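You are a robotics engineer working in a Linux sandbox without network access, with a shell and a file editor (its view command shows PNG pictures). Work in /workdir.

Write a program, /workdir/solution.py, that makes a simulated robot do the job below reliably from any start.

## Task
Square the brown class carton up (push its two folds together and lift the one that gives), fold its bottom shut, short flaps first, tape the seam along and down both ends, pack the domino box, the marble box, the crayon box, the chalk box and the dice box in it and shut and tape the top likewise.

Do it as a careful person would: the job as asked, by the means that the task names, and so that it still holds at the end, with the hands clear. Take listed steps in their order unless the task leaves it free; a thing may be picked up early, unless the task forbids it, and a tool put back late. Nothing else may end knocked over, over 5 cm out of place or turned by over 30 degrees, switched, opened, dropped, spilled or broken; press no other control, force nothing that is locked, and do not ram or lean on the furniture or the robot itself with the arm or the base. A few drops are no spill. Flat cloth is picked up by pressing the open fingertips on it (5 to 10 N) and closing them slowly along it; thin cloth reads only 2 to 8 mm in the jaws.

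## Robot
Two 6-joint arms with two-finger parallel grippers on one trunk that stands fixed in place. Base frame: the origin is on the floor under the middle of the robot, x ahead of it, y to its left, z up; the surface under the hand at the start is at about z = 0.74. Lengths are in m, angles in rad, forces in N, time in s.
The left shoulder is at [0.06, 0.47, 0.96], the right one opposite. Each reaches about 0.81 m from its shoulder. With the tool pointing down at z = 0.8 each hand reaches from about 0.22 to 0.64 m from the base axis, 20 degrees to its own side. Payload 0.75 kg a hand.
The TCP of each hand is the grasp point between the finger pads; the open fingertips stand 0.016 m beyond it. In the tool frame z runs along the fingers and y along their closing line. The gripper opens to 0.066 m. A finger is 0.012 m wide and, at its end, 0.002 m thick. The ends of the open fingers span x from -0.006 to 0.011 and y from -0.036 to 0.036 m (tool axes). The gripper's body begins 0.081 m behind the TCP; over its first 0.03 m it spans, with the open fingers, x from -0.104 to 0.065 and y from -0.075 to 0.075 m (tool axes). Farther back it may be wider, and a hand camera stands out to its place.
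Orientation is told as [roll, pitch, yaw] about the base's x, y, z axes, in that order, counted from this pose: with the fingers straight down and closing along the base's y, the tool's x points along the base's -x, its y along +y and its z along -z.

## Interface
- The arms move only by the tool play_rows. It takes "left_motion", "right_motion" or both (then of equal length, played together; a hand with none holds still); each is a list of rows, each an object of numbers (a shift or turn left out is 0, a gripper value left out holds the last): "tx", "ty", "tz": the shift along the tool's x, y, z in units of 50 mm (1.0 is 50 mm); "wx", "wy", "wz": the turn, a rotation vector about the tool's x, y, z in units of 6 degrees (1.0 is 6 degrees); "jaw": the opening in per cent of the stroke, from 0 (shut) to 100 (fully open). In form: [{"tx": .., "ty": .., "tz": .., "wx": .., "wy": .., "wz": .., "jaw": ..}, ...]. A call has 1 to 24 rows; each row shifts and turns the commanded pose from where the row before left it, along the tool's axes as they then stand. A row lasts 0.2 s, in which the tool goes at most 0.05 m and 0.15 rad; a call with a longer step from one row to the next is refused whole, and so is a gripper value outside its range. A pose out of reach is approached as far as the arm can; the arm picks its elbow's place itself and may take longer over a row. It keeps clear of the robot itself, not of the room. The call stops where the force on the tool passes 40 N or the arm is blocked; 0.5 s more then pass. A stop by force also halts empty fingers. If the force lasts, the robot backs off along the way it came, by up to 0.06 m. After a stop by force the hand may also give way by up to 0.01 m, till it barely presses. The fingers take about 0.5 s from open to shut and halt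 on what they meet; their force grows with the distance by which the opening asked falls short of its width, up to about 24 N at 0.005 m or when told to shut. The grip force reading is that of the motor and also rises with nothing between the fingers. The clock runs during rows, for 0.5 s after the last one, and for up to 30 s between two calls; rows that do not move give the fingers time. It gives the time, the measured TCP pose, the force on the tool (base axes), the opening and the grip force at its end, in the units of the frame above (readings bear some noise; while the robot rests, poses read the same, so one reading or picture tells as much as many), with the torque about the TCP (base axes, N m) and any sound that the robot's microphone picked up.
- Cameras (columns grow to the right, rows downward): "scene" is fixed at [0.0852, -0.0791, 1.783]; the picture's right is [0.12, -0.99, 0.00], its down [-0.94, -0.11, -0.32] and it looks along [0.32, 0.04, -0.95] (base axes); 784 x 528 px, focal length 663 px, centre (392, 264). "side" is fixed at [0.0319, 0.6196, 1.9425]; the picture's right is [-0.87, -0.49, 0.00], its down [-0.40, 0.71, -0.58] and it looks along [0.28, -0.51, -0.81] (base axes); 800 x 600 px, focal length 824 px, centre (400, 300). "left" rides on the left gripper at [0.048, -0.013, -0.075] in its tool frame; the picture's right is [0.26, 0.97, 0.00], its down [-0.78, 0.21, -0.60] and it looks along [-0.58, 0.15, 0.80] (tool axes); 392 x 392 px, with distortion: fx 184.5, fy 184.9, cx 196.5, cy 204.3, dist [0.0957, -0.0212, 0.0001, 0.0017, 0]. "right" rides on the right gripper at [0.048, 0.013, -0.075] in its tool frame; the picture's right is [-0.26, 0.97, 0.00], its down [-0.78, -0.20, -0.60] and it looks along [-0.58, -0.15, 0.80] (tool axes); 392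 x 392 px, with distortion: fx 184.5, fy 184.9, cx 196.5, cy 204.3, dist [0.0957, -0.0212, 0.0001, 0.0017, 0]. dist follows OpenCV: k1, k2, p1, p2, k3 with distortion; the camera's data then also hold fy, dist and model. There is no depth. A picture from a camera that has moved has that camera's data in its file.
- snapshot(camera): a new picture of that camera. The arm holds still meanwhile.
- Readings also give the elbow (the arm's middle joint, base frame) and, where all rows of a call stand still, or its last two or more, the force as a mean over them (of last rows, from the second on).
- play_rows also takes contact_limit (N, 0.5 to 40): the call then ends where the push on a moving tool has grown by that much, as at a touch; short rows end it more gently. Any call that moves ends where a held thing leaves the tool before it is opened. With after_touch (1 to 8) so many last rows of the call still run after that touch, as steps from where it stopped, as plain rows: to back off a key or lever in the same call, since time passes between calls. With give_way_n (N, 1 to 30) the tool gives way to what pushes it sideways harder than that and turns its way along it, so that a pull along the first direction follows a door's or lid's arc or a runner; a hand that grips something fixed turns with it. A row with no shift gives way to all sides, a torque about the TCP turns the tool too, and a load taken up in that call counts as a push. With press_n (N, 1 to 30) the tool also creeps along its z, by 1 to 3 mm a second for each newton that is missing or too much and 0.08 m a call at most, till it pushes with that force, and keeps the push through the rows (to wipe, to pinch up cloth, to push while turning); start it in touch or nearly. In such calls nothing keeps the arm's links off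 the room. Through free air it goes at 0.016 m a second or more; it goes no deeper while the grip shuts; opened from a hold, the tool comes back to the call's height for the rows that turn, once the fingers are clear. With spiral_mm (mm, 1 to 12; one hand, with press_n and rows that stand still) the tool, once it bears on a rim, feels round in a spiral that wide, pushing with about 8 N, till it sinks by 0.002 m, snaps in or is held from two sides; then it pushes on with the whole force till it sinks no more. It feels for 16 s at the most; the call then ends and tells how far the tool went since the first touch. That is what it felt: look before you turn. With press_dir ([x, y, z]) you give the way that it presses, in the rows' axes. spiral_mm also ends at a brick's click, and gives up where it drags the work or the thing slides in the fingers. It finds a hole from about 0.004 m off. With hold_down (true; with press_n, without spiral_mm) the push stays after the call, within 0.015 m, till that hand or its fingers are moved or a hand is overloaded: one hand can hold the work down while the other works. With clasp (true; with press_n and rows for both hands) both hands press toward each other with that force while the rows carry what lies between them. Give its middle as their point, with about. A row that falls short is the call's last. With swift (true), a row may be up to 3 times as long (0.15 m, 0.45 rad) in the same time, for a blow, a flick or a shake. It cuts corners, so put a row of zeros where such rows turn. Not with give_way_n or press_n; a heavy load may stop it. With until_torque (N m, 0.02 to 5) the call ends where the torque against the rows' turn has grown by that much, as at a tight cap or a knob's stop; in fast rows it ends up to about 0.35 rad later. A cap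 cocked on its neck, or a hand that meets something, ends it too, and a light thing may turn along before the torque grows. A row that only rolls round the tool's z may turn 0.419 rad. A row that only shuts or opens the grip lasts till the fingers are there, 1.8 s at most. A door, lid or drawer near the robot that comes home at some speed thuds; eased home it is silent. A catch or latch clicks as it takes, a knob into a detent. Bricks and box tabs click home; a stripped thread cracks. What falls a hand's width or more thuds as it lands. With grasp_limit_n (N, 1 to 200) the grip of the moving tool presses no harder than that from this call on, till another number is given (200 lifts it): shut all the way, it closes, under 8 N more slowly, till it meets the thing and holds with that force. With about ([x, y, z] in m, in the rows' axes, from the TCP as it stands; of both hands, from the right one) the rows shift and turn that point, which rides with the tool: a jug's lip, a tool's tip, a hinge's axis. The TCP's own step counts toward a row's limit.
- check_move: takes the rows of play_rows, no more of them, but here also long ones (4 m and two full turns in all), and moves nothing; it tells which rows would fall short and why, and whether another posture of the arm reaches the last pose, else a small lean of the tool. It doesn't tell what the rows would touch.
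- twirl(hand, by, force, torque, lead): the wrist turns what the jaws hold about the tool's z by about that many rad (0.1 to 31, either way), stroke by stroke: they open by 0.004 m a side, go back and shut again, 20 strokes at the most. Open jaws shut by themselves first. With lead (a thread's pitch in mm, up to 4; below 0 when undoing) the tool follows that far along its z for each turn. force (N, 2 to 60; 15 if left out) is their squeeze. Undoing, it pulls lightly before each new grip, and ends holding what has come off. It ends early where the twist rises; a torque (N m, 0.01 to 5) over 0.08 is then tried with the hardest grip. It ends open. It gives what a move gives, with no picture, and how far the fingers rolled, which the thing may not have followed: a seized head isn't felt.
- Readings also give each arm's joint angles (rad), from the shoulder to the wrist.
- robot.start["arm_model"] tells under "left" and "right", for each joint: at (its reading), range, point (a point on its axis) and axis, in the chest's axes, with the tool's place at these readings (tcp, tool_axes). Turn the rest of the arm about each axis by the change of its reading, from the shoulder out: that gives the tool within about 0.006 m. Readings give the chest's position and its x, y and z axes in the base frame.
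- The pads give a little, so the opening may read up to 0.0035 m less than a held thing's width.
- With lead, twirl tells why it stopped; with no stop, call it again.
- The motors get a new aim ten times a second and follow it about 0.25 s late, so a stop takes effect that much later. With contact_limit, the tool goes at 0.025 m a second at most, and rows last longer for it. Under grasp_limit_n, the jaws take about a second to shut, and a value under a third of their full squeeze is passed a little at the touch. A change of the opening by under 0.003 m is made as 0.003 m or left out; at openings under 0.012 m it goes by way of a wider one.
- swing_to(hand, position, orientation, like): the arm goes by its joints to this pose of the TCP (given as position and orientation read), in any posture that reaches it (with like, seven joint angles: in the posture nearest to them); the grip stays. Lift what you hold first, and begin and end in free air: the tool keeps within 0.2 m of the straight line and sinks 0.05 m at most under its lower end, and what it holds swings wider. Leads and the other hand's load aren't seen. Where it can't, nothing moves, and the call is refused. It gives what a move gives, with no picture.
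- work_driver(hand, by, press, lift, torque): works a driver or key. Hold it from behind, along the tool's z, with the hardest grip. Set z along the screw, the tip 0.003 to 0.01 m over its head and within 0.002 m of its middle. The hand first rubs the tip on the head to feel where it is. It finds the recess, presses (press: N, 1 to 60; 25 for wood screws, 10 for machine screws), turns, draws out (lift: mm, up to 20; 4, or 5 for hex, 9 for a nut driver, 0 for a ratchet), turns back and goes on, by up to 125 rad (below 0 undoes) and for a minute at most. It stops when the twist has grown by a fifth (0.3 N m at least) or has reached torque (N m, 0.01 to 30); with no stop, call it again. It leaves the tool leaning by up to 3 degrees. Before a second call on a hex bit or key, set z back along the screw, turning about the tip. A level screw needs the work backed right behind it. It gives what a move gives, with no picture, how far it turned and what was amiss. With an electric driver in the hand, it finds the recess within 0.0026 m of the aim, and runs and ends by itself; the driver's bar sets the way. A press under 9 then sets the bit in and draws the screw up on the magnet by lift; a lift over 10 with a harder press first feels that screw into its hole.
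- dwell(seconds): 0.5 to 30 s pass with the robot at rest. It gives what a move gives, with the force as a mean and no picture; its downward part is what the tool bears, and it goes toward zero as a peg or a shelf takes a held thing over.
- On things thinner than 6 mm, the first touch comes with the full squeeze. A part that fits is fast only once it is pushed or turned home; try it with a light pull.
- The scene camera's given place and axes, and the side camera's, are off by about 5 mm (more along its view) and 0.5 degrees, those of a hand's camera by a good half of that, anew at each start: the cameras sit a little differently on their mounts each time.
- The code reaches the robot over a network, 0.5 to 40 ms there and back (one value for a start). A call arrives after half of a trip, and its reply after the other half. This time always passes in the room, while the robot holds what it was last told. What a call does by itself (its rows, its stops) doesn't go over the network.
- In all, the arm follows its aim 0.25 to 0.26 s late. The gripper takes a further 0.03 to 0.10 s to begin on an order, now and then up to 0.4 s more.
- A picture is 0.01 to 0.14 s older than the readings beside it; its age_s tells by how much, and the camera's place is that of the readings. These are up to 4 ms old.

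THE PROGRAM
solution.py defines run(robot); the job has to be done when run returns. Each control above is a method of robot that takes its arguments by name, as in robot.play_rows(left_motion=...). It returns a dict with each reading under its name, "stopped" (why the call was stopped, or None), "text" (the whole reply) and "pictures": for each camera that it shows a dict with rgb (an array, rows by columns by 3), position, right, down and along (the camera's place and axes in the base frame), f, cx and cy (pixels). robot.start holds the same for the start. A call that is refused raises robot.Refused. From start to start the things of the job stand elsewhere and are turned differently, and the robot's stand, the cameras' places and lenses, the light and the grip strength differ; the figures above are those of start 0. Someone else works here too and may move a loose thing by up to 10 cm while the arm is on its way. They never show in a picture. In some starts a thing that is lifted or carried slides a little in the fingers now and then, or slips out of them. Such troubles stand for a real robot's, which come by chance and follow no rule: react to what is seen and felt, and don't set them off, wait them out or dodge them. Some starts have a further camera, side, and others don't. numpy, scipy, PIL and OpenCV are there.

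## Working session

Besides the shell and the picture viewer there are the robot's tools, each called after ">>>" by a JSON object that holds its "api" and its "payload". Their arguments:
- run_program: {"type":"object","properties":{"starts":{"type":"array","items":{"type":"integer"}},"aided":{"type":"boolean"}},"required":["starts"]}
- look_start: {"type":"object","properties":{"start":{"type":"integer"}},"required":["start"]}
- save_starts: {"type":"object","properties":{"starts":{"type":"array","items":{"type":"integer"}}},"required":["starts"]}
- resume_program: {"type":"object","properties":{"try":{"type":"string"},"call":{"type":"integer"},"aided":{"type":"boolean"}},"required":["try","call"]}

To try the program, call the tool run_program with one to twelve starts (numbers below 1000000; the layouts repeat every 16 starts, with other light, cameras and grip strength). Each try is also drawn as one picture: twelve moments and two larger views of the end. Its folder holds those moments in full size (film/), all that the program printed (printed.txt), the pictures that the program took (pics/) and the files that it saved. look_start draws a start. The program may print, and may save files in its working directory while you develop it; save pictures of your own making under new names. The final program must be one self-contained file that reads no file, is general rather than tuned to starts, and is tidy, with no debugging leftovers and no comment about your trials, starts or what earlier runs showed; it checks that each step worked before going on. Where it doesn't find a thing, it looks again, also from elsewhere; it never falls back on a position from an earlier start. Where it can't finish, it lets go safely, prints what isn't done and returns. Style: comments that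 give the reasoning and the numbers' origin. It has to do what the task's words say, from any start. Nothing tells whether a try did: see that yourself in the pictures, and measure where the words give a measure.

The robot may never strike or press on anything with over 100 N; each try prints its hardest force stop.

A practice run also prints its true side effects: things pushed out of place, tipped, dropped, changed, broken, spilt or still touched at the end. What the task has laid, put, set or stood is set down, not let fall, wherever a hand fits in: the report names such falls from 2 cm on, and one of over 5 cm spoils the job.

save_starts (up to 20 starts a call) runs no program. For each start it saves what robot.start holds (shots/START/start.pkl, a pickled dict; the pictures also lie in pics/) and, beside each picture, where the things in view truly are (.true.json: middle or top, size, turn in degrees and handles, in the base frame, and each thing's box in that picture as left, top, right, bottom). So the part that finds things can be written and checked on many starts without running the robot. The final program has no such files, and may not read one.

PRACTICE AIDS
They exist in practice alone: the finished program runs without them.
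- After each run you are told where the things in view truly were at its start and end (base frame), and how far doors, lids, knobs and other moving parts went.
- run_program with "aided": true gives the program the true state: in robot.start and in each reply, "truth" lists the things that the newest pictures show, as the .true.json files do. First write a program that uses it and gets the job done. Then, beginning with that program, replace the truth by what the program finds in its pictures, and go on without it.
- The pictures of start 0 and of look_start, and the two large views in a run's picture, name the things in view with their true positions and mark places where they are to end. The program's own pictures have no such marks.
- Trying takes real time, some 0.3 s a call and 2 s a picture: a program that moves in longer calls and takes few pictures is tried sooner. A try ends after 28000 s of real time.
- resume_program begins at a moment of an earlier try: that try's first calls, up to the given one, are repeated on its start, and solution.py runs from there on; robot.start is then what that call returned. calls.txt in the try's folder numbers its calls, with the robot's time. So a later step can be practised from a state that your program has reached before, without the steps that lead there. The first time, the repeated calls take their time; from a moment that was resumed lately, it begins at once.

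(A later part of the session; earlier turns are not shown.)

```bash
cd /workdir; cat src/40_job.py | sed -n '421,900p'
```

```text
        self.arrive(pusher(first), {'right': 100})
        arms.track(pusher, np.linspace(first, 68, 10)[1:], pieces=4)
        arms.track(pusher, (78, 88), pieces=2, free=Z)
        arms.press('right', 7)
        self.unload('left')
        self.straddle()
        self.withdraw('right', by=0.1)
        self.park('right')
        self.carton = self.eyes.carton(replace(carton, flaps=dict.fromkeys(carton.flaps, 90.0)))
        self.expect(SIDES, 75)

    def shut(self):
        """Fold whatever is not down yet, the short flaps first. The left hand stays on the long flaps."""
        if min(self.carton.flaps[side] for side in SIDES) > 75:
            self.keep_at_bench(0.012)
            self.straddle()
            return
        if self.carton.flaps['far'] <= 30 and min(self.carton.flaps[end] for end in ENDS) < 45:
            self.true_up()
            self.fold_short_flaps()
        self.fold_far_flap()
        self.fold_near_flap()

    def straddle(self):
        pose = straddle_pose(self.carton)
        self.arrive({'left': shifted(pose, 0.015 * Z)}, {'left': 100}, back=0.02)
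        self.arms.go('left', pose, step=0.006)
        self.arms.press('left', 13)
        self.arms.settle('left', rounds=2, free=Z)

    # -------------------------------------------------------- taping
    def way_to_gun(self):
        """Poses from high above the gun down to its handle. If the gun points straight away from the shoulder, the
        wrist would be stretched out and rolled to its stop: the hand then comes in on a curve and grips a little askew."""
        def path(option):
            skew, side = option
            keys = [shifted(holding(replace(self.gun, yaw=self.gun.yaw + side * (skew + swing)).pose()), height * Z)
                    for swing, height in ((35, 0.26), (25, 0.11), (0, 0.04), (0, 0))]
            return [between(a, b, part) for a, b in zip(keys, keys[1:-1]) for part in np.arange(4) / 4] + keys[-2:]

        return path(roomiest(itertools.product((0, 4, 8, 12), (-1, 1)), lambda option, floor: reach('right', path(option)),
                             'take the gun', enough=0.015))

    def take_gun(self):
        arms = self.arms
        arms.travel({'right': self.way_to_gun()[0]}, {'right': 90})
        self.find_gun([self.eyes.view('right')])
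        path = self.way_to_gun()
        arms.travel({'right': path[0]})
        arms.follow({'right': path[1:-2]})
        arms.correct('right')
        arms.go('right', path[-2])
        arms.settle('right')
        gun, seen = self.gun, self.find_gun([self.eyes.view('right')])
        if np.linalg.norm(seen.handle - gun.handle) > 0.02:
            raise Snag('the gun has been moved')
        path = self.way_to_gun()
        arms.go('right', path[-1], step=0.015)
        arms.settle('right', rounds=1)
        arms.grip({'right': 0})
        if not 0.017 < arms.width('right') < 0.028:
            raise Snag('the handle of the gun is not in the fingers')
        self.load = 'right', self.put_gun_back
        arms.follow({'right': path[-2::-1]}, step=0.025)

    def find_gun(self, views=()):
        self.gun = views and self.eyes.gun_in(views, self.gun) or self.eyes.gun()
        self.things.update(self.gun.blocks())
        return self.gun

    def put_gun_back(self):
        arms, path = self.arms, self.way_to_gun()
        arms.travel({'right': path[0]}, step=0.035)
        arms.follow({'right': path[1:-3]})
        arms.correct('right')
        arms.follow({'right': path[-3:-1]})
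        arms.settle('right', rounds=3)
        arms.go('right', shifted(path[-1], -0.004 * Z), step=0.01)
        arms.let_go({'right': 90})
        self.load = None
        arms.follow({'right': path[-2::-1]})

    def tape_half(self):
        """From the middle along the seam and down the right end, while the left hand holds the carton and its flaps."""
        self.shut()
        self.take_gun()
        taper = Taper(self.arms, self.carton)
        taper.find_seam(0.02)
        self.note('seam', taper.side, taper.level)
        taper.draw(-0.015)
        taper.fly((0.165, 0.03, 72), (0.165, -0.02, 88))
        taper.end()
        taper.fly((0.155, 0.015, 85), (0.135, 0.05, 72), (0.1, 0.1, 66))
        self.put_gun_back()
        self.unload('left')
        self.withdraw('left', by=0.08)
        self.park()
        self.carton = self.eyes.carton(self.carton)
        self.expect(SIDES, 75)

    def turn_round(self):
        """The gun would twist in the fingers if it pushed on the left end, so the carton is turned half round instead."""
        goal = self.bench(self.carton.rim)
        self.slide(replace(goal, yaw=goal.yaw + 180, flaps=self.carton.flaps), lambda carton: self.room_to_shut(half_turned(carton)) > 0.012)
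        self.carton = half_turned(self.carton)

    # -------------------------------------------------------- carrying between the hands
    def plan_clasps(self, path, edge, options):
        """The best holds for the left hand on this edge and the right hand on the opposite one, and the room they leave."""
        def room(clasp):
            ends = [backed(clasp.pose(box, -ROOM), 0.03) for box in (path[0], path[-1])]
            return self.hand_room(clasp.hand, [ends[0]] + [clasp.pose(box, 0) for box in path] + [ends[1]])

        clasps = [roomiest((Clasp(hand, edge * (sign, sign, 1), *option) for option in options), lambda clasp, floor: room(clasp),
                           'clasp the carton', least=-np.inf) for hand, sign in zip(HANDS, (1, -1))]
        return min(map(room, clasps)), clasps

    def carry(self, path, clasps, give, outcome):
        """Clasp the carton so that each soft arm gives way by `give` (about 2 mm a newton), and take it through these poses."""
        arms = self.arms

        def poses(box, squeeze):
            return {clasp.hand: clasp.pose(box, squeeze) for clasp in clasps}

        def move(box, squeeze, step):
            arms.follow({hand: [pose] for hand, pose in poses(box, squeeze).items()}, step=step)
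            for clasp in clasps:
                arms.correct(clasp.hand, free=box[1] @ clasp.out, gain=0.6, limit=0.035)
            lack = give + np.mean([arms.missing(clasp.hand) @ box[1] @ clasp.out for clasp in clasps])
            self.note('   carry', squeeze, lack, *[arms.force(hand) @ box[1] @ clasps[0].out for hand in HANDS], *[arms.missing(hand) for hand in HANDS])
            return lack

        self.arrive(poses(path[0], -ROOM), dict.fromkeys(HANDS, 100), 0.03, 0.005)
        squeeze = -0.008
        while (lack := move(path[0], squeeze, 0.008)) > 0.002:
            squeeze += min(lack, 0.01)
            if squeeze > give + 0.025:
                raise Snag('the carton is not felt between the hands')
        for box in path[1:]:
            squeeze = min(squeeze + 0.5 * move(box, squeeze, 0.016), give + 0.025)
        move(path[-1], squeeze - give, 0.008)
        arms.follow({hand: [pose] for hand, pose in poses(path[-1], -ROOM).items()}, step=0.008)
        self.withdraw(*HANDS)
        self.park()
        self.carton = self.eyes.carton(outcome)

    def slide(self, goal, good_enough):
        """Slide the shut carton to the goal, in as few strokes as the left arm's reach allows."""
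        holds = list(itertools.product((62, 70, 78), (-1, 1), (20, 0)))

        def strokes():
            rest = goal.yaw - self.carton.yaw
            for count in range(1 + int(abs(rest) / 115), 6):
                for aside, bulge in (0, 0), (0, -0.02), (-0.02, -0.02), (0.02, 0), (-0.03, -0.04):
                    stage = replace(goal, yaw=self.carton.yaw + rest / count, middle=goal.middle + aside * Y * (count > 1))
                    cartons = [self.carton.toward(stage, part) for part in np.linspace(0, 1, 7)]
                    for carton in cartons[1:-1]:
                        carton.middle = carton.middle + bulge * Y
                    free = self.clearance(np.vstack([carton.footprint() for carton in cartons[1:]])) + 0.005
                    if free > 0:
                        path = [carton.pose() for carton in cartons]
                        room, clasps = self.plan_clasps(path, cartons[3].edge_toward(way(115), 0.012), holds)
                        yield min(room, free), path, clasps, stage

        for _ in range(6):
            if abs(goal.yaw - self.carton.yaw) < 25 and good_enough(self.carton):
                return
            room, path, clasps, stage = roomiest(strokes(), lambda stroke, floor: stroke[0], 'turn the carton', enough=0.01, least=-0.005)
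            self.note('stroke', room, *clasps, stage)
            self.carry(path, clasps, 0.007, stage)
        raise Snag('the carton does not turn')

    def turn_over(self):
        """The carton is lifted clear of everything, rolled over about the diagonal between the hands and set down."""
        def plan(start):
            edge = start.edge_toward(Y, -0.02)      # near the open side, which is to be the top
            diagonal = start.yaw + bearing(edge)
            aloft = Carton(np.array([0.39, -0.08, 0]), start.yaw + near_angle(95 - diagonal, 0), TABLE + 0.3).pose()
            down = replace(start, yaw=2 * diagonal - start.yaw, rim=RIM_ON_BOTTOM, flaps=dict.fromkeys(start.flaps, 0.0))
            landed = down.pose()[0], start.pose()[1] @ turn(level(edge), 180)
            rolls = [(aloft[0], aloft[1] @ turn(level(edge), -roll)) for roll in range(0, 181, 20)]
            raised = shifted(start.pose(), 0.04 * Z)
            path = [start.pose(), shifted(start.pose(), 0.015 * Z), raised, between(raised, rolls[0], 0.5), *rolls]
            path += [between(rolls[-1], shifted(landed, 0.1 * Z), 0.5)] + [shifted(landed, height * Z) for height in (0.07, 0.02, 0, -0.012)]
            return *self.plan_clasps(path, edge, [(35, 1)]), path, replace(down, yaw=near_angle(down.yaw, -45, 180))

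        places = replace(self.carton, middle=np.array([0.385, -0.165, 0]), yaw=near_angle(-120, self.carton.yaw, 180)).nearby(0.02, 5)
        goal = roomiest(places, lambda carton, floor: min(plan(carton)[0], self.clearance(carton.footprint())), 'turn the carton over', 0.02)
        self.slide(goal, lambda carton: plan(carton)[0] > 0.008)
        room, clasps, path, down = plan(self.carton)
        self.note('over', room)
        self.carry(path, clasps, 0.013, down)

    # -------------------------------------------------------- packing
    def floor(self, place):
        """The height of what a box at this place stands on."""
        if self.carton.holds(place):
            return FLOOR
        return TABLE + BOARD[2] * (self.things['board'].distance([level(place) + TABLE * Z]) <= 0)

    def box_in(self, views, name, near=None):
        def where(place):       # the gun is as blue as the chalk box
            return 0.15 < place[0] < 0.85 and abs(place[1]) < 0.8 and min(self.things[part].distance([place]) for part in ('gun', 'reel')) > 0.01

        return self.eyes.box_in(views, name, self.floor, where, near)

    def room_to_grip(self, hand, name, box, grip, floor=-1):
        """The fingers pass between the boxes by a near look, and need less room there than elsewhere."""
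        def rooms():
            pose = box_grip(box, *grip)
            yield reach(hand, [backed(pose, 0.06), pose, shifted(pose, 0.05 * Z)]) + 0.005
            hull = np.vstack([hand_points(each, STROKE) for each in (pose, backed(pose, 0.06))])
            yield min(self.clearance(hull, ['beyond', 'board', name]) + 0.014, self.carton.block().distance(hull) + 0.005)
        return least_of(rooms(), floor)

    def stowing_grip(self, name, box):
        """The right hand's better hold for stowing the box from this place, and the room it has."""
        return max((self.room_to_grip('right', name, box, grip), grip) for grip in ((1, PACKING_PITCH, -1), (-1, PACKING_PITCH, -1)))

    def plan_hand_over(self, name):
        """The left hand's hold on a box, and a place on the table where it can leave the box for the right hand."""
        box, size = self.things[name], BOXES[name]
        grips = ((toward, pitch, camera, tilt) for tilt in (0, 8, -8, 15, -15) for pitch in (25, 15, 35, 45) for camera in (-1, 1) for toward in (1, -1))
        grip = roomiest(grips, lambda grip, floor: self.room_to_grip('left', name, box, grip, floor), f'take the {name} box', enough=0.021)

        def room(spot, floor):
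            def rooms():
                yield min(self.clearance(spot.footprint(), [name]), self.carton.block().distance(spot.footprint())) + 0.005
                yield self.room_to_grip('left', name, spot, (1, *grip[1:3]), floor)
                yield self.stowing_grip(name, spot)[0]
            return least_of(rooms(), floor)

        grid = itertools.product(np.arange(0.25, 0.56, 0.015), np.arange(-0.08, 0.16, 0.015), range(0, 211, 15))
        spots = (Block(np.array([x, y, TABLE + size[2]]), yaw, *size)
                 for x, y, yaw in sorted(grid, key=lambda g: np.hypot(g[0] - 0.32, g[1] - 0.04) + abs(g[2] - 105) / 1500))
        spot = roomiest(spots, room, f'hand the {name} box over', enough=0.021)
        self.note('hand over', name, grip, self.room_to_grip('left', name, box, grip), spot.top, spot.yaw, room(spot, -1))
        return grip, spot

    def take(self, hand, name, grip):
        """Pick a box up; the fingers have 5 mm to spare on either side, so the hand looks from near by first."""
        arms, box = self.arms, self.things[name]
        pose = self.clear_of(hand, box_grip(box, *grip), 0.07)
        arms.travel({hand: self.raised(hand, pose, 0.18 if hand == 'right' else 0.08)}, {hand: 100})
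        arms.go(hand, pose)
        arms.settle(hand, rounds=2)
        seen = self.box_in([self.eyes.view(hand)], name, box)
        if seen is None or np.linalg.norm(seen.top - box.top) > 0.025 or abs(near_angle(seen.yaw - box.yaw, 0, 180)) > 15:
            raise Snag(f'the {name} box is not where it was')
        box = self.things[name] = replace(seen, yaw=near_angle(seen.yaw, box.yaw, 180))
        pose = box_grip(box, *grip)
        arms.go(hand, backed(pose, 0.032), step=0.02)
        arms.settle(hand, tolerance=0.002)
        arms.go(hand, pose, step=0.012)
        arms.settle(hand, rounds=1, tolerance=0.002)
        self.note('at box', arms.missing(hand), arms.force(hand))
        if arms.missing(hand)[2] < -0.009:
            raise Snag(f'a finger has come down on the {name} box')
        arms.grip({hand: 0})
        if abs(arms.width(hand) - box.width + 0.001) > 0.005:
            raise Snag(f'the {name} box is not in the fingers')
        self.load = hand, lambda: self.set_down(hand, box_grip(box, *grip[:3]))
        arms.go(hand, self.raised(hand, pose, 0.08), step=0.02)

    def set_down(self, hand, pose):
        arms = self.arms
        arms.travel({hand: self.raised(hand, pose, 0.07)}, step=0.03)
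        arms.go(hand, shifted(pose, 0.02 * Z), step=0.02)
        arms.settle(hand, rounds=2)
        arms.go(hand, shifted(pose, -0.003 * Z), step=0.008)
        arms.let_go({hand: 100})
        self.load = None
        arms.go(hand, self.clear_of(hand, arms.aim[hand], 0.05), step=0.02)
        arms.go(hand, self.raised(hand, arms.aim[hand], 0.16 if hand == 'right' else 0.08))

    def stow(self, name):
        arms, path = self.arms, stowing(self.carton, name)
        arms.go('right', self.raised('right', arms.aim['right'], path[0][0][2] - arms.aim['right'][0][2] + 0.01), step=0.025)
        arms.travel({'right': path[0]}, step=0.03)
        arms.settle('right', rounds=2)
        for pose in path[1:]:
            arms.go('right', pose, step=0.012)
            self.note('stow', arms.missing('right'), arms.force('right'))
            if arms.missing('right')[2] < (-0.025 if pose is path[-1] else -0.012):
                raise Snag(f'the {name} box has met something on its way in')
            arms.correct('right', free=Z)
        arms.let_go({'right': 100 * min(1, (BOXES[name][1] + 0.011) / STROKE)})
        self.load = None
        arms.follow({'right': [backed(path[-1], 0.03), shifted(path[2], 0.01 * Z), path[1], path[0]]}, step=0.015)

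    def pack(self, name):
        self.true_up()
        self.keep_at_bench(0.008)
        for other in [each for each in BOXES if each in self.things]:
            self.things[other] = self.box_in([self.eyes.view()], other) or self.things[other]
        box = self.things[name]
        if self.carton.holds(box.top):
            del self.things[name]
            return
        if self.stowing_grip(name, box)[0] < 0.018:
            grip, spot = self.plan_hand_over(name)
            self.take('left', name, grip)
            self.things[name] = spot
            self.set_down('left', box_grip(spot, 1, *grip[1:3]))
            self.park('left')
        self.take('right', name, self.stowing_grip(name, self.things[name])[1])
        self.stow(name)
        self.arms.grip({'right': 100})
        seen = self.box_in([self.eyes.view('right')], name, slot(self.carton, name))
        self.note('packed', seen and (seen.top - slot(self.carton, name).top) @ turn(Z, self.carton.yaw))
        if seen is None or not self.carton.holds(seen.top):
            raise Snag(f'the {name} box is not to be seen in the carton')
        del self.things[name]
        self.park()
        self.carton = self.eyes.carton(self.carton)

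    # -------------------------------------------------------- the whole of it
    def come_away(self):
        """Put back what is carried, let go and park. Each move is tried, whatever became of the one before."""
        arms = self.arms
        moves = []
        if self.load and arms.width(self.load[0]) > 0.012:
            carrier, put_back = self.load
            moves += [lambda: arms.go(carrier, self.raised(carrier, arms.pose(carrier), max(0.06, 1.03 - arms.pose(carrier)[0][2])), step=0.02), put_back]
        for hand in HANDS:
            arms.yield_up(hand)
            if np.linalg.norm(arms.pose(hand)[0] - PARKED[hand][0]) > 0.05:
                moves += [lambda hand=hand: arms.let_go({hand: 100 * min(1, (arms.width(hand) + 0.012) / STROKE)}),
                          lambda hand=hand: arms.go(hand, self.raised(hand, self.clear_of(hand, arms.pose(hand), 0.03), 0.03), step=0.015),
                          lambda hand=hand: arms.go(hand, self.raised(hand, arms.pose(hand), max(0.06, 1.05 - arms.pose(hand)[0][2])))]
        for move in moves + [self.park]:
            try:
                move()
            except Snag as snag:
                print(f'While coming away: {snag}.')
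        self.load = None

    def persist(self, what, step):
        """Every step sets out from what is seen, so that it can be tried again."""
        for tries_left in reversed(range(4)):
            try:
                return step()
            except Snag as snag:
                print(f'Trying to {what}: {snag}.')
                self.note('SNAG', what, snag, trail(snag))
                self.check('snag')
                self.come_away()
                if not tries_left:
                    raise
                if self.carton:
                    self.carton = self.eyes.carton(self.carton)

    def steps(self):
        def sealing(side):
            return [(f'shut the {side} and tape one half of it', self.tape_half), ('turn the carton round', self.turn_round),
                    (f'tape the other half of the {side}', self.tape_half)]

        return [('look round', self.survey), ('square the carton up', self.square), ('stand the carton up', self.stand_up),
                ('pull the carton square', self.true_up), *sealing('bottom'), ('turn the carton over', self.turn_over),
                *((f'pack the {name} box', partial(self.pack, name)) for name in BOXES), *sealing('top')]
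```

```bash
cd /workdir; cat src/00_head.py src/10_arms.py src/35_tape.py
```

```text
"""Square up a carton, shut and tape its bottom, pack five boxes in it, and shut and tape its top."""
import itertools
from dataclasses import dataclass, field, replace
from functools import cached_property, partial

import cv2
import numpy as np
from scipy.optimize import least_squares
from scipy.spatial.transform import Rotation

# ---------------------------------------------------------------- geometry
# Lengths are in m and angles in degrees, except for joints (rad). A pose is (TCP, tool axes as columns).
X, Y, Z = np.eye(3)
HANDS = ('left', 'right')
TABLE = 0.74
TIP = 0.016          # the fingertips stand this far beyond the TCP
STROKE = 0.066       # the widest opening


class Snag(Exception):
    """A step cannot be planned or did not go as planned."""


def sin(deg):
    return np.sin(np.radians(deg))


def cos(deg):
    return np.cos(np.radians(deg))


def unit(v):
    return np.asarray(v, float) / np.linalg.norm(v)


def way(deg):
    """The level direction at this bearing from the base's x."""
    return np.array([cos(deg), sin(deg), 0.0])


def bearing(v):
    return np.degrees(np.arctan2(v[1], v[0]))


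def level(v):
    return np.array([v[0], v[1], 0.0])


def near_angle(deg, ref, period=360):
    return ref + (deg - ref + period / 2) % period - period / 2


def turn(axis, deg):
    k = np.cross(np.eye(3), unit(axis))
    return np.eye(3) + sin(deg) * k + (1 - cos(deg)) * k @ k


CUBE = np.array(list(itertools.product((-0.5, 0.5), repeat=3)))
CIRCLE = np.array([way(deg) for deg in range(0, 360, 30)])


def cuboid(middle, yaw, size):
    return middle + (CUBE * size) @ turn(Z, yaw).T


def lean(toward, deg):
    """The tool's z when the hand's body leans this way from upright."""
    return -Z * cos(deg) - unit(toward) * sin(deg)


def frame(z, x):
    """Tool axes with this z, and x (the hand camera's side) as near to the given way as can be."""
    z = unit(z)
    x = unit(x - z * (z @ x))
    return np.column_stack([x, np.cross(z, x), z])


def tip_at(point, axes, side=0.0):
    """The pose that puts a fingertip, `side` from the middle along the tool's y, at this point."""
    return point - axes[:, 2] * TIP - axes[:, 1] * side, axes


def shifted(pose, by):
    return pose[0] + by, pose[1]


def backed(pose, by):
    return shifted(pose, -by * pose[1][:, 2])


def between(a, b, part):
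    twist = Rotation.from_matrix(a[1].T @ b[1]).as_rotvec()
    return a[0] + (b[0] - a[0]) * part, a[1] @ Rotation.from_rotvec(twist * part).as_matrix()


def rows_needed(a, b, step):
    """A row turns by 4 rad for each metre of its step, and stays under the robot's limit of 0.15 rad."""
    angle = np.arccos(np.clip((np.trace(a[1].T @ b[1]) - 1) / 2, -1, 1))
    return int(max(1, np.ceil(np.linalg.norm(b[0] - a[0]) / step), np.ceil(angle / np.clip(4 * step, 0.05, 0.14))))


# ---------------------------------------------------------------- the arm's kinematics
# Link lengths and joint ranges as robot.start["arm_model"] gives them; the third of the seven joints is fixed.
SHOULDER = {'left': np.array([0.06, 0.47, 0.96]), 'right': np.array([0.06, -0.47, 0.96])}
MIRROR = {'left': -1.0, 'right': 1.0}
ELBOW = np.array([0.06, 0.0, 0.3])
UPPER_ARM, FOREARM, WRIST_TO_TCP = np.linalg.norm(ELBOW), 0.3, 0.2
ELBOW_SET = np.arctan2(ELBOW[0], ELBOW[2])
JOINT_LOW = np.array([-3.054, -1.815, 0.035, -3.054, -1.8326, -3.054])
JOINT_HIGH = np.array([3.054, 1.2217, 3.1067, 3.054, 2.199, 3.054])
TOOL_IN_WRIST = np.array([[0, 0, 1.0], [0, 1, 0], [-1, 0, 0]])
TOOL_DOWN = np.diag([-1.0, 1, -1])


def spin(axis, rad):
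    c, s, i, j = np.cos(rad), np.sin(rad), (axis + 1) % 3, (axis + 2) % 3
    m = np.eye(3)
    m[i, i], m[i, j], m[j, i], m[j, j] = c, -s, s, c
    return m


def forward(hand, q):
    s = MIRROR[hand]
    upper = spin(2, s * q[0]) @ spin(1, q[1])
    fore = upper @ spin(1, q[2] - np.pi / 2)
    axes = fore @ spin(0, s * q[3]) @ spin(1, q[4]) @ spin(0, s * q[5]) @ TOOL_IN_WRIST
    return SHOULDER[hand] + upper @ ELBOW + fore[:, 0] * FOREARM + axes[:, 2] * WRIST_TO_TCP, axes


def inverse(hand, pose, near=None):
    """The joints for a pose, whatever their ranges, or None. Without `near` the wrist is not flipped over."""
    s, d = MIRROR[hand], pose[0] - pose[1][:, 2] * WRIST_TO_TCP - SHOULDER[hand]
    far = np.linalg.norm(d)
    if not 0.05 < far < UPPER_ARM + FOREARM - 0.001:
        return None
    yaw = np.arctan2(d[1], d[0])
    pitch = np.arctan2(np.hypot(d[0], d[1]), d[2]) - ELBOW_SET - np.arccos(
        (UPPER_ARM ** 2 + far ** 2 - FOREARM ** 2) / (2 * UPPER_ARM * far))
    bend = np.pi + ELBOW_SET - np.arccos((UPPER_ARM ** 2 + FOREARM ** 2 - far ** 2) / (2 * UPPER_ARM * FOREARM))
    m = (spin(2, yaw) @ spin(1, pitch + bend - np.pi / 2)).T @ pose[1] @ TOOL_IN_WRIST.T
    both = [np.array([s * yaw, pitch, bend, s * np.arctan2(k * m[1, 0], -k * m[2, 0]),
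                      k * np.arccos(np.clip(m[0, 0], -1, 1)), s * np.arctan2(k * m[0, 1], k * m[0, 2])]) for k in (1, -1)]
    if near is None:
        return both[0]
    return min((near_angle(q, near, 2 * np.pi) for q in both), key=lambda q: np.abs(q - near).sum())


def reach(hand, poses):
    """The room (m) that is left to the arm along these poses: to full stretch, to being folded up against its
    own shoulder and to the joints' ends (0.1 rad counts as 0.02 m). Below zero, it cannot do them."""
    room, q = 1.0, None
    for pose in poses:
        far = np.linalg.norm(pose[0] - pose[1][:, 2] * WRIST_TO_TCP - SHOULDER[hand])
        room = min(room, 0.602 - far, far - 0.145)
        q = inverse(hand, pose, q)
        if q is not None:
            room = min(room, 0.2 * min((q - JOINT_LOW).min(), (JOINT_HIGH - q).min(), abs(q[4]) - 0.25))
    return room


def hand_points(pose, opening):
    """Points on the hull of the gripper: fingers, rail, both cameras and wrist housing (sizes from its data sheet)."""
    w, rail = opening / 2, 0.075
    finger = [(x * back / 0.08, w + 0.002 + 0.45 * back, TIP - back) for back in (0, 0.015, 0.03, 0.045, 0.06, 0.08) for x in (-0.018, 0.018)]
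    half = finger + [(0.025, rail, -0.083), (-0.025, rail, -0.083), (0.025, rail, -0.11), (-0.025, rail, -0.11),
                     (0.062, 0.02, -0.072), (0.062, 0.02, -0.11), (-0.06, 0.022, -0.085), (-0.104, 0.022, -0.088),
                     (-0.104, 0.022, -0.125), (0.03, 0.03, -0.16), (-0.03, 0.03, -0.16), (0.03, 0.03, -0.22), (-0.03, 0.03, -0.22)]
    return pose[0] + np.vstack([half, np.multiply(half, (1, -1, 1))]) @ pose[1].T


class Arms:
    """Moves the two arms. The joints are soft, so each hand has an aim (where the tool is to be) and a bias
    (how far beyond the aim the motors are sent), which grows with what the readings show to be missing.
    All poses are true ones, in which the joints' offsets are allowed for, except for what is read and sent."""

    def __init__(self, robot):
        self.robot, self.reply, self.sounds = robot, robot.start, []
        self.sent, self.aim, self.bias = {}, {}, {}
        self.jaw = {hand: 100 for hand in HANDS}
        self.offsets = {hand: np.zeros(6) for hand in HANDS}
        for hand in HANDS:
            self.sent[hand] = self.read_pose(hand)
            self.yield_up(hand)

    def read_pose(self, hand):
        axes = Rotation.from_euler('xyz', self.reply[hand + '_orientation']).as_matrix() @ TOOL_DOWN
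        return np.array(self.reply[hand + '_position']), axes

    def joints(self, hand):
        return np.array(self.reply[hand + '_joint angles'])[[0, 1, 3, 4, 5, 6]] + self.offsets[hand]

    def pose(self, hand):
        return forward(hand, self.joints(hand))

    def force(self, hand):
        return np.array(self.reply[hand + '_contact_force'])

    def width(self, hand):
        return self.reply[hand + '_grip_width']

    def missing(self, hand):
        return self.aim[hand][0] - self.pose(hand)[0]

    def call(self, name, **arguments):
        try:
            reply = getattr(self.robot, name)(**arguments)
        except self.robot.Refused as refusal:
            raise Snag(str(refusal)) from refusal
        if 'left_position' in reply:
            self.reply = reply
        for line in reply['text'].splitlines():
            if line.startswith('heard:'):
                self.sounds += [word.strip() for word in line[len('heard:'):].split(',')]
        return reply

    def wait(self, seconds):
        self.call('dwell', seconds=seconds)

    def yield_up(self, hand):
        """Aim at where the tool is: the next move takes the load off it."""
        self.aim[hand], self.bias[hand] = self.pose(hand), (np.zeros(3), np.eye(3))

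    def command(self, hand, pose):
        """What to send for the pose with the bias on it, or with as much of the bias as the arm can reach."""
        shift, twist = self.bias[hand]
        full = pose[0] + shift, twist @ pose[1]
        for part in (1, 0.75, 0.5, 0.25, 0):
            joints = inverse(hand, between(pose, full, part))
            if joints is not None:
                return forward(hand, joints - self.offsets[hand])
        raise Snag(f'the {hand} arm does not reach {pose[0].round(2)}')

    def follow(self, paths, jaws=None, step=0.03, **options):
        """Take each hand through its poses (the same number for both), in straight lines of `step` a row."""
        rows, last = {hand: [] for hand in paths}, dict(self.sent)
        for poses in zip(*paths.values()):
            goals = {hand: self.command(hand, pose) for hand, pose in zip(paths, poses)}
            count = max(rows_needed(last[hand], goal, step) for hand, goal in goals.items())
            for hand, goal in goals.items():
                rows[hand] += [between(last[hand], goal, (i + 1) / count) for i in range(count)]
                last[hand] = goal
        for first in range(0, len(next(iter(rows.values()))), 24):
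            self.play({hand: rows[hand][first:first + 24] for hand in paths}, jaws or {}, options)
        for hand in paths:
            self.aim[hand] = paths[hand][-1]

    def play(self, rows, jaws, options):
        motions, ends = {}, {}
        for hand, poses in rows.items():
            motion = motions[hand + '_motion'] = []
            for (p0, r0), (p1, r1) in zip([self.sent[hand]] + poses, poses):
                twist = Rotation.from_matrix(r0.T @ r1).as_rotvec(degrees=True) / 6
                motion.append(dict(zip(('tx', 'ty', 'tz', 'wx', 'wy', 'wz'), map(float, [*r0.T @ (p1 - p0) / 0.05, *twist]))))
            if hand in jaws:
                motion[0]['jaw'] = self.jaw[hand] = float(jaws[hand])
            ends[hand] = poses[-1]
        reply = self.call('play_rows', **motions, **options)
        self.sent.update(ends)
        short = [hand for hand in rows if hand + ' hand out of reach' in reply['text']]
        if reply['stopped'] or short:
            # The robot then counts on from where the tool is; after a stop by force it does so for both hands.
            for hand in HANDS if 'force' in (reply['stopped'] or '') else short or rows:
                self.sent[hand] = self.read_pose(hand)
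                self.yield_up(hand)
            raise Snag(reply['stopped'] or f'the {short[0]} arm fell short of its pose')

    def go(self, hand, pose, jaw=None, **options):
        self.follow({hand: [pose]}, None if jaw is None else {hand: jaw}, **options)

    def shift(self, hand, by, **options):
        self.go(hand, shifted(self.aim[hand], by), **options)

    def grip(self, jaws):
        self.follow({hand: [self.aim[hand]] for hand in jaws}, jaws)

    def let_go(self, jaws):
        """Take the load off first, or the hands would spring away as the fingers open."""
        for hand in jaws:
            self.yield_up(hand)
        self.follow({hand: [self.aim[hand]] for hand in jaws}, step=0.01)
        self.grip(jaws)

    def correct(self, hand, free=None, gain=0.8, limit=0.045):
        """Add what is missing to the bias, but not along `free`, the way in which the hand bears on something."""
        shift, twist = self.bias[hand]
        error = self.missing(hand)
        if free is not None:
            error = error - free * (free @ error)
        shift = shift + gain * error
        off = Rotation.from_matrix(self.aim[hand][1] @ self.pose(hand)[1].T).as_rotvec()
        twist = (Rotation.from_rotvec(gain * off) * Rotation.from_matrix(twist)).as_rotvec()
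        self.bias[hand] = (shift * min(1, limit / (np.linalg.norm(shift) + 1e-9)),
                           Rotation.from_rotvec(twist * min(1, 0.12 / (np.linalg.norm(twist) + 1e-9))).as_matrix())
        return np.linalg.norm(error)

    def settle(self, *hands, tolerance=0.003, rounds=4, free=None, limit=0.045):
        """Creep onto the aim. Returns how far the worse hand still is from it."""
        for done in range(rounds + 1):
            before = dict(self.bias)
            error = max([self.correct(hand, free, limit=limit) for hand in hands])
            if error < tolerance or done == rounds:
                self.bias = before
                return error
            self.follow({hand: [self.aim[hand]] for hand in hands}, step=0.01)

    def track(self, poses_at, values, pieces=1, step=0.012, free=None, limit=0.045):
        """Follow {hand: pose} = poses_at(value) through the values under load, correcting after each piece."""
        for piece in np.array_split(np.asarray(values, float), pieces):
            poses = [poses_at(value) for value in piece]
            self.follow({hand: [p[hand] for p in poses] for hand in poses[0]}, step=step)
            for hand in poses[0]:
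                self.correct(hand, free, limit=limit)

    def press(self, hand, newtons, limit=0.055):
        """Send the hand on downward until it reads this force; a stretched arm gives about 2 mm a newton."""
        for _ in range(7):
            lack = newtons - self.force(hand)[2]
            shift, twist = self.bias[hand]
            if lack < 1 or shift[2] <= -limit:
                return
            self.bias[hand] = shift - Z * min(0.0018 * lack, 0.012), twist
            self.go(hand, self.aim[hand], step=0.006)

    def touch_down(self, *hands):
        """Sink onto what is just below. Friction in the joints is steady on the way, so a rise in force is the touch."""
        self.follow({hand: [shifted(self.aim[hand], -0.006 * Z)] for hand in hands}, step=0.006)
        free = {hand: self.force(hand)[2] for hand in hands}
        for _ in range(12):
            sinking = [hand for hand in hands if self.force(hand)[2] - free[hand] < 3]
            if not sinking:
                return
            self.follow({hand: [shifted(self.aim[hand], -0.003 * Z)] for hand in sinking})
        raise Snag('nothing was felt under the hand')

    def travel(self, goals, jaws=None, step=0.045):
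        """Through free air, joint by joint (which keeps to the joints' ranges), never below the straight line."""
        paths = {}
        for hand, goal in goals.items():
            self.bias[hand] = np.zeros(3), np.eye(3)
            start, end = inverse(hand, self.sent[hand], self.joints(hand)), inverse(hand, goal)
            if end is None:
                raise Snag(f'the {hand} arm does not reach {goal[0].round(2)}')
            paths[hand] = (self.joints(hand) if start is None else start + self.offsets[hand]), end
        count = int(np.ceil(max(np.abs(b - a).max() for a, b in paths.values()) / 0.11)) + 1
        for hand, (start, end) in paths.items():
            paths[hand] = []
            for part in np.arange(1, count + 1) / count:
                pose = forward(hand, start + (end - start) * part)
                raised = shifted(pose, Z * max(0, between(forward(hand, start), goals[hand], part)[0][2] - pose[0][2]))
                paths[hand].append(raised if reach(hand, [raised]) > 0 else pose)
        self.follow(paths, jaws, step)
        self.aim.update(goals)


# ---------------------------------------------------------------- taping
@dataclass
class Face:
    """A face of the carton that takes tape, in the carton's (u, n, z). The tilt is one at which the roller alone
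    touches it. The tape takes from about 5 N on, and the squeeze is how far the soft arm has to be sent in for that.
    Under that load the arm gives way across the seam by the drift, and the gun rocks so that the roller sinks."""
    origin: np.ndarray
    along: np.ndarray
    out: np.ndarray
    tilt: float
    squeeze: float
    drift: float
    sink: float = 0.0

    def place(self, along, side, off):
        return self.origin + along * self.along + side * Y + (ROLLER_RADIUS + off) * self.out


TOP, END = Face(np.zeros(3), X, Z, 66, 0.024, 0.008), Face(LENGTH / 2 * X, Z, X, 110, 0.024, -0.007, 0.018)
RIP_EVERY = 0.02       # the reel is heard each time that this much tape has been laid on the seam


class Taper:
    """Rolls tape onto the seam. The roller is 0.2 m from the fingers and so up to 0.03 m from where it is read,
    while the tape takes only within 0.013 m of the seam. So it goes by ear: the reel rips only while tape is laid.
    The roller is never steered under load, for 2 N across it turn the gun in the fingers."""

    def __init__(self, arms, carton):
        self.arms, self.carton = arms, carton
        self.top, self.handle = replace(TOP), arms.width('right')
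        self.place, self.tilt = np.array([0.07, 0, 0.1]), self.top.tilt       # where the roller is sent
        self.side = 0.0          # how far beside the seam the roller reads when it is on it
        self.level = 0.02        # and how high it reads when it is on the top
        self.ripped_at = np.inf  # where along the top the reel was last heard
        self.sag = np.zeros(3)
        arms.travel({'right': holding(gun_pose(carton, self.place, self.tilt))})
        self.move([(np.array([0.07, 0, 0.075]), self.tilt)])
        self.sag = Z * (self.place - self.read())[2]

    def read(self):
        return (held(self.arms.pose('right'))[0] - self.carton.at(0)) @ turn(Z, self.carton.yaw)

    def move(self, stations, step=0.012):
        """Send the roller on straight lines through these (place, tilt)."""
        poses = []
        for place, tilt in stations:
            for part in np.linspace(0, 1, 2 + int(abs(tilt - self.tilt) / 8))[1:]:
                # Beyond the right end the arm is at full stretch; with the gun less steep the hand stays nearer.
                choice = [holding(gun_pose(self.carton, self.place + part * (place - self.place), self.tilt + part * (tilt - self.tilt) - less))
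                          for less in range(0, 25, 2)]
                poses.append(next((pose for pose in choice if reach('right', [pose]) > 0.005), choice[0]))
            self.place, self.tilt = place, tilt
        self.arms.follow({'right': poses}, step=step)

    def fly(self, *stations):
        """Through free air by these (u, z, tilt), reckoned from the top as it was felt."""
        self.move([(np.array([u, self.side, z + self.level]) + self.sag, tilt) for u, z, tilt in stations], step=0.02)

    def rips(self):
        count, self.arms.sounds = self.arms.sounds.count('rip'), []
        return count

    def pried(self):
        """From 7 N or so on, the gun levers the fingers apart, and would next turn in them."""
        return self.arms.width('right') > self.handle + 0.0016

    def press_on(self, face, along, side, hover=0.015):
        """Returns how far beside `side` the roller has come to bear."""
        goal = face.place(along, side - face.drift, hover) + self.level * Z
        self.move([(goal + self.sag, face.tilt)], step=0.02)
        self.rips()
        self.handle = self.arms.width('right')
        for done in range(14):
            error = goal - self.read()
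            error -= face.out * (error @ face.out)
            lack = face.squeeze - (self.read() + self.sag - self.place) @ face.out
            if lack < 0.003 or self.pried():
                beside = self.read()[1] - side
                face.drift += 0.6 * beside
                if face is self.top:
                    self.level = self.read()[2] - ROLLER_RADIUS
                return beside
            # It gets over its place while it is still free.
            free = lack > 0.7 * face.squeeze
            inward = min(lack, 0.014) if done > 2 or np.linalg.norm(error) < 0.004 or not free else 0
            self.move([(self.place + 0.7 * error * free - inward * face.out, face.tilt)])
        raise Snag('the roller does not meet the carton')

    def press_true(self, face, along, side, hover=0.015):
        if abs(self.press_on(face, along, side, hover)) > 0.005:
            self.lift(face)
            self.press_on(face, along, side, hover)

    def lift(self, face):
        self.move([(self.place + (face.squeeze + 0.02) * face.out, face.tilt)])

    def roll(self, face, end, step):
        """Roll toward `end`. Yields where the roller is after each step, and whether it has run off an edge."""
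        forth, track = np.sign(end - self.read() @ face.along) * face.along, [self.read()] * 2
        while (end * face.along - track[-1]) @ forth > 0:
            if (self.place - self.sag - track[-1]) @ forth > 0.05:
                raise Snag('the roller is caught')
            self.move([(self.place + step * forth, face.tilt)])
            track.append(self.read())
            yield track[-1] @ face.along, (track[-3] - track[-1]) @ face.out > 0.007

    def find_seam(self, near):
        """Dab the top in a row across the seam; the seam is in the middle of the dabs that take. The reel rips only
        on a new spot, so the row is staggered."""
        sides, taken = {}, []
        for index in sorted(range(-5, 6), key=abs):
            if not taken or index - 1 in taken or index + 1 in taken:
                spot = max(np.clip(near, 0.0, 0.02) + np.array([-0.008, 0.04]), key=lambda spot: abs(spot + 0.008 - self.ripped_at))
                self.press_on(self.top, spot, self.side + 0.008 * index)
                along, sides[index], _ = self.read()
                if self.rips():
                    taken.append(index)
                    self.ripped_at = along
                note('   dab', spot, index, self.read(), index in taken)
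                self.lift(self.top)
        if not taken:
            raise Snag('the tape does not take on the seam')
        self.side = np.mean([sides.get(end + step, sides[end]) for end, out in ((min(taken), -1), (max(taken), 1)) for step in (0, out)])

    def draw(self, start):
        """Lay tape on the top from `start` to the right edge. Where the reel falls silent the roller has left
        the seam: that is found anew, and the gap is done again."""
        for _ in range(4):
            self.press_true(self.top, start, self.side)
            self.ripped_at = start = self.read()[0]
            whole = True
            for at, off_edge in self.roll(self.top, 0.17, 0.009):
                note('   top', at, self.read(), self.arms.sounds, off_edge, self.arms.force('right'))
                if off_edge:
                    break
                self.ripped_at = at if self.rips() else self.ripped_at
                # There is more way between two rips while the gun leans into the stroke, and at the edge.
                whole = at - self.ripped_at < (2.6 if at > 0.09 or at - start < 0.05 else 1.8) * RIP_EVERY
                if not whole:
                    break
            self.lift(self.top)
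            if whole:
                return
            start = max(start, self.ripped_at - 0.015)
            self.find_seam(start)
        raise Snag('the roller keeps leaving the seam')

    def push(self, face, by):
        for _ in range(round(by / 0.003)):
            if not self.pried():
                face.squeeze += 0.003
                self.move([(self.place - 0.003 * face.out, face.tilt)])

    def bite(self, face, side):
        """Press on a wall, 3 cm under its edge, harder and harder till the tape is heard to take."""
        self.press_true(face, face.sink - 0.03, side, 0.025)
        for _ in range(3):
            note('   bite', side, face.squeeze, self.read(), self.arms.sounds, self.arms.force('right') @ turn(Z, self.carton.yaw), self.arms.width('right') * 10)
            if self.rips():
                return True
            self.push(face, 0.003)
        return self.rips() > 0

    def end(self):
        """Tape the upper 5 cm of the right end. From the lowest spot up, the reel rips twice and again at the edge."""
        side, offsets, more = self.side, [0.013, -0.013, 0.024, -0.024, 0], 0.009
        for attempt in range(7):
            face = replace(END)
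            if self.bite(face, side):
                self.push(face, more)       # for the push varies as the arm moves
                for _ in self.roll(face, face.sink + self.level - 0.052 - 0.003 * min(attempt, 3), 0.007):
                    note('   down', self.read(), self.rips())
                count = 0
                for at, off_edge in self.roll(face, face.sink + self.level + 0.03, 0.004):
                    count += self.rips()
                    note('   end', at, self.read(), count, off_edge, self.arms.force('right') @ turn(Z, self.carton.yaw), self.arms.width('right') * 10)
                    if off_edge or count == 3:
                        break
                if count >= 3:
                    self.lift(face)
                    return
                more, side = min(more + 0.003, 0.012), side + 0.004 * (1, -2, 3)[attempt % 3]
            elif offsets:
                side = self.side + offsets.pop(0)
            # Drawn away so far that the tape is cut, the reel will be heard again at the same spot.
            self.lift(face)
            self.fly((0.16, 0.05, (face.tilt + self.top.tilt) / 2))
        raise Snag('the tape does not take on the end')
```

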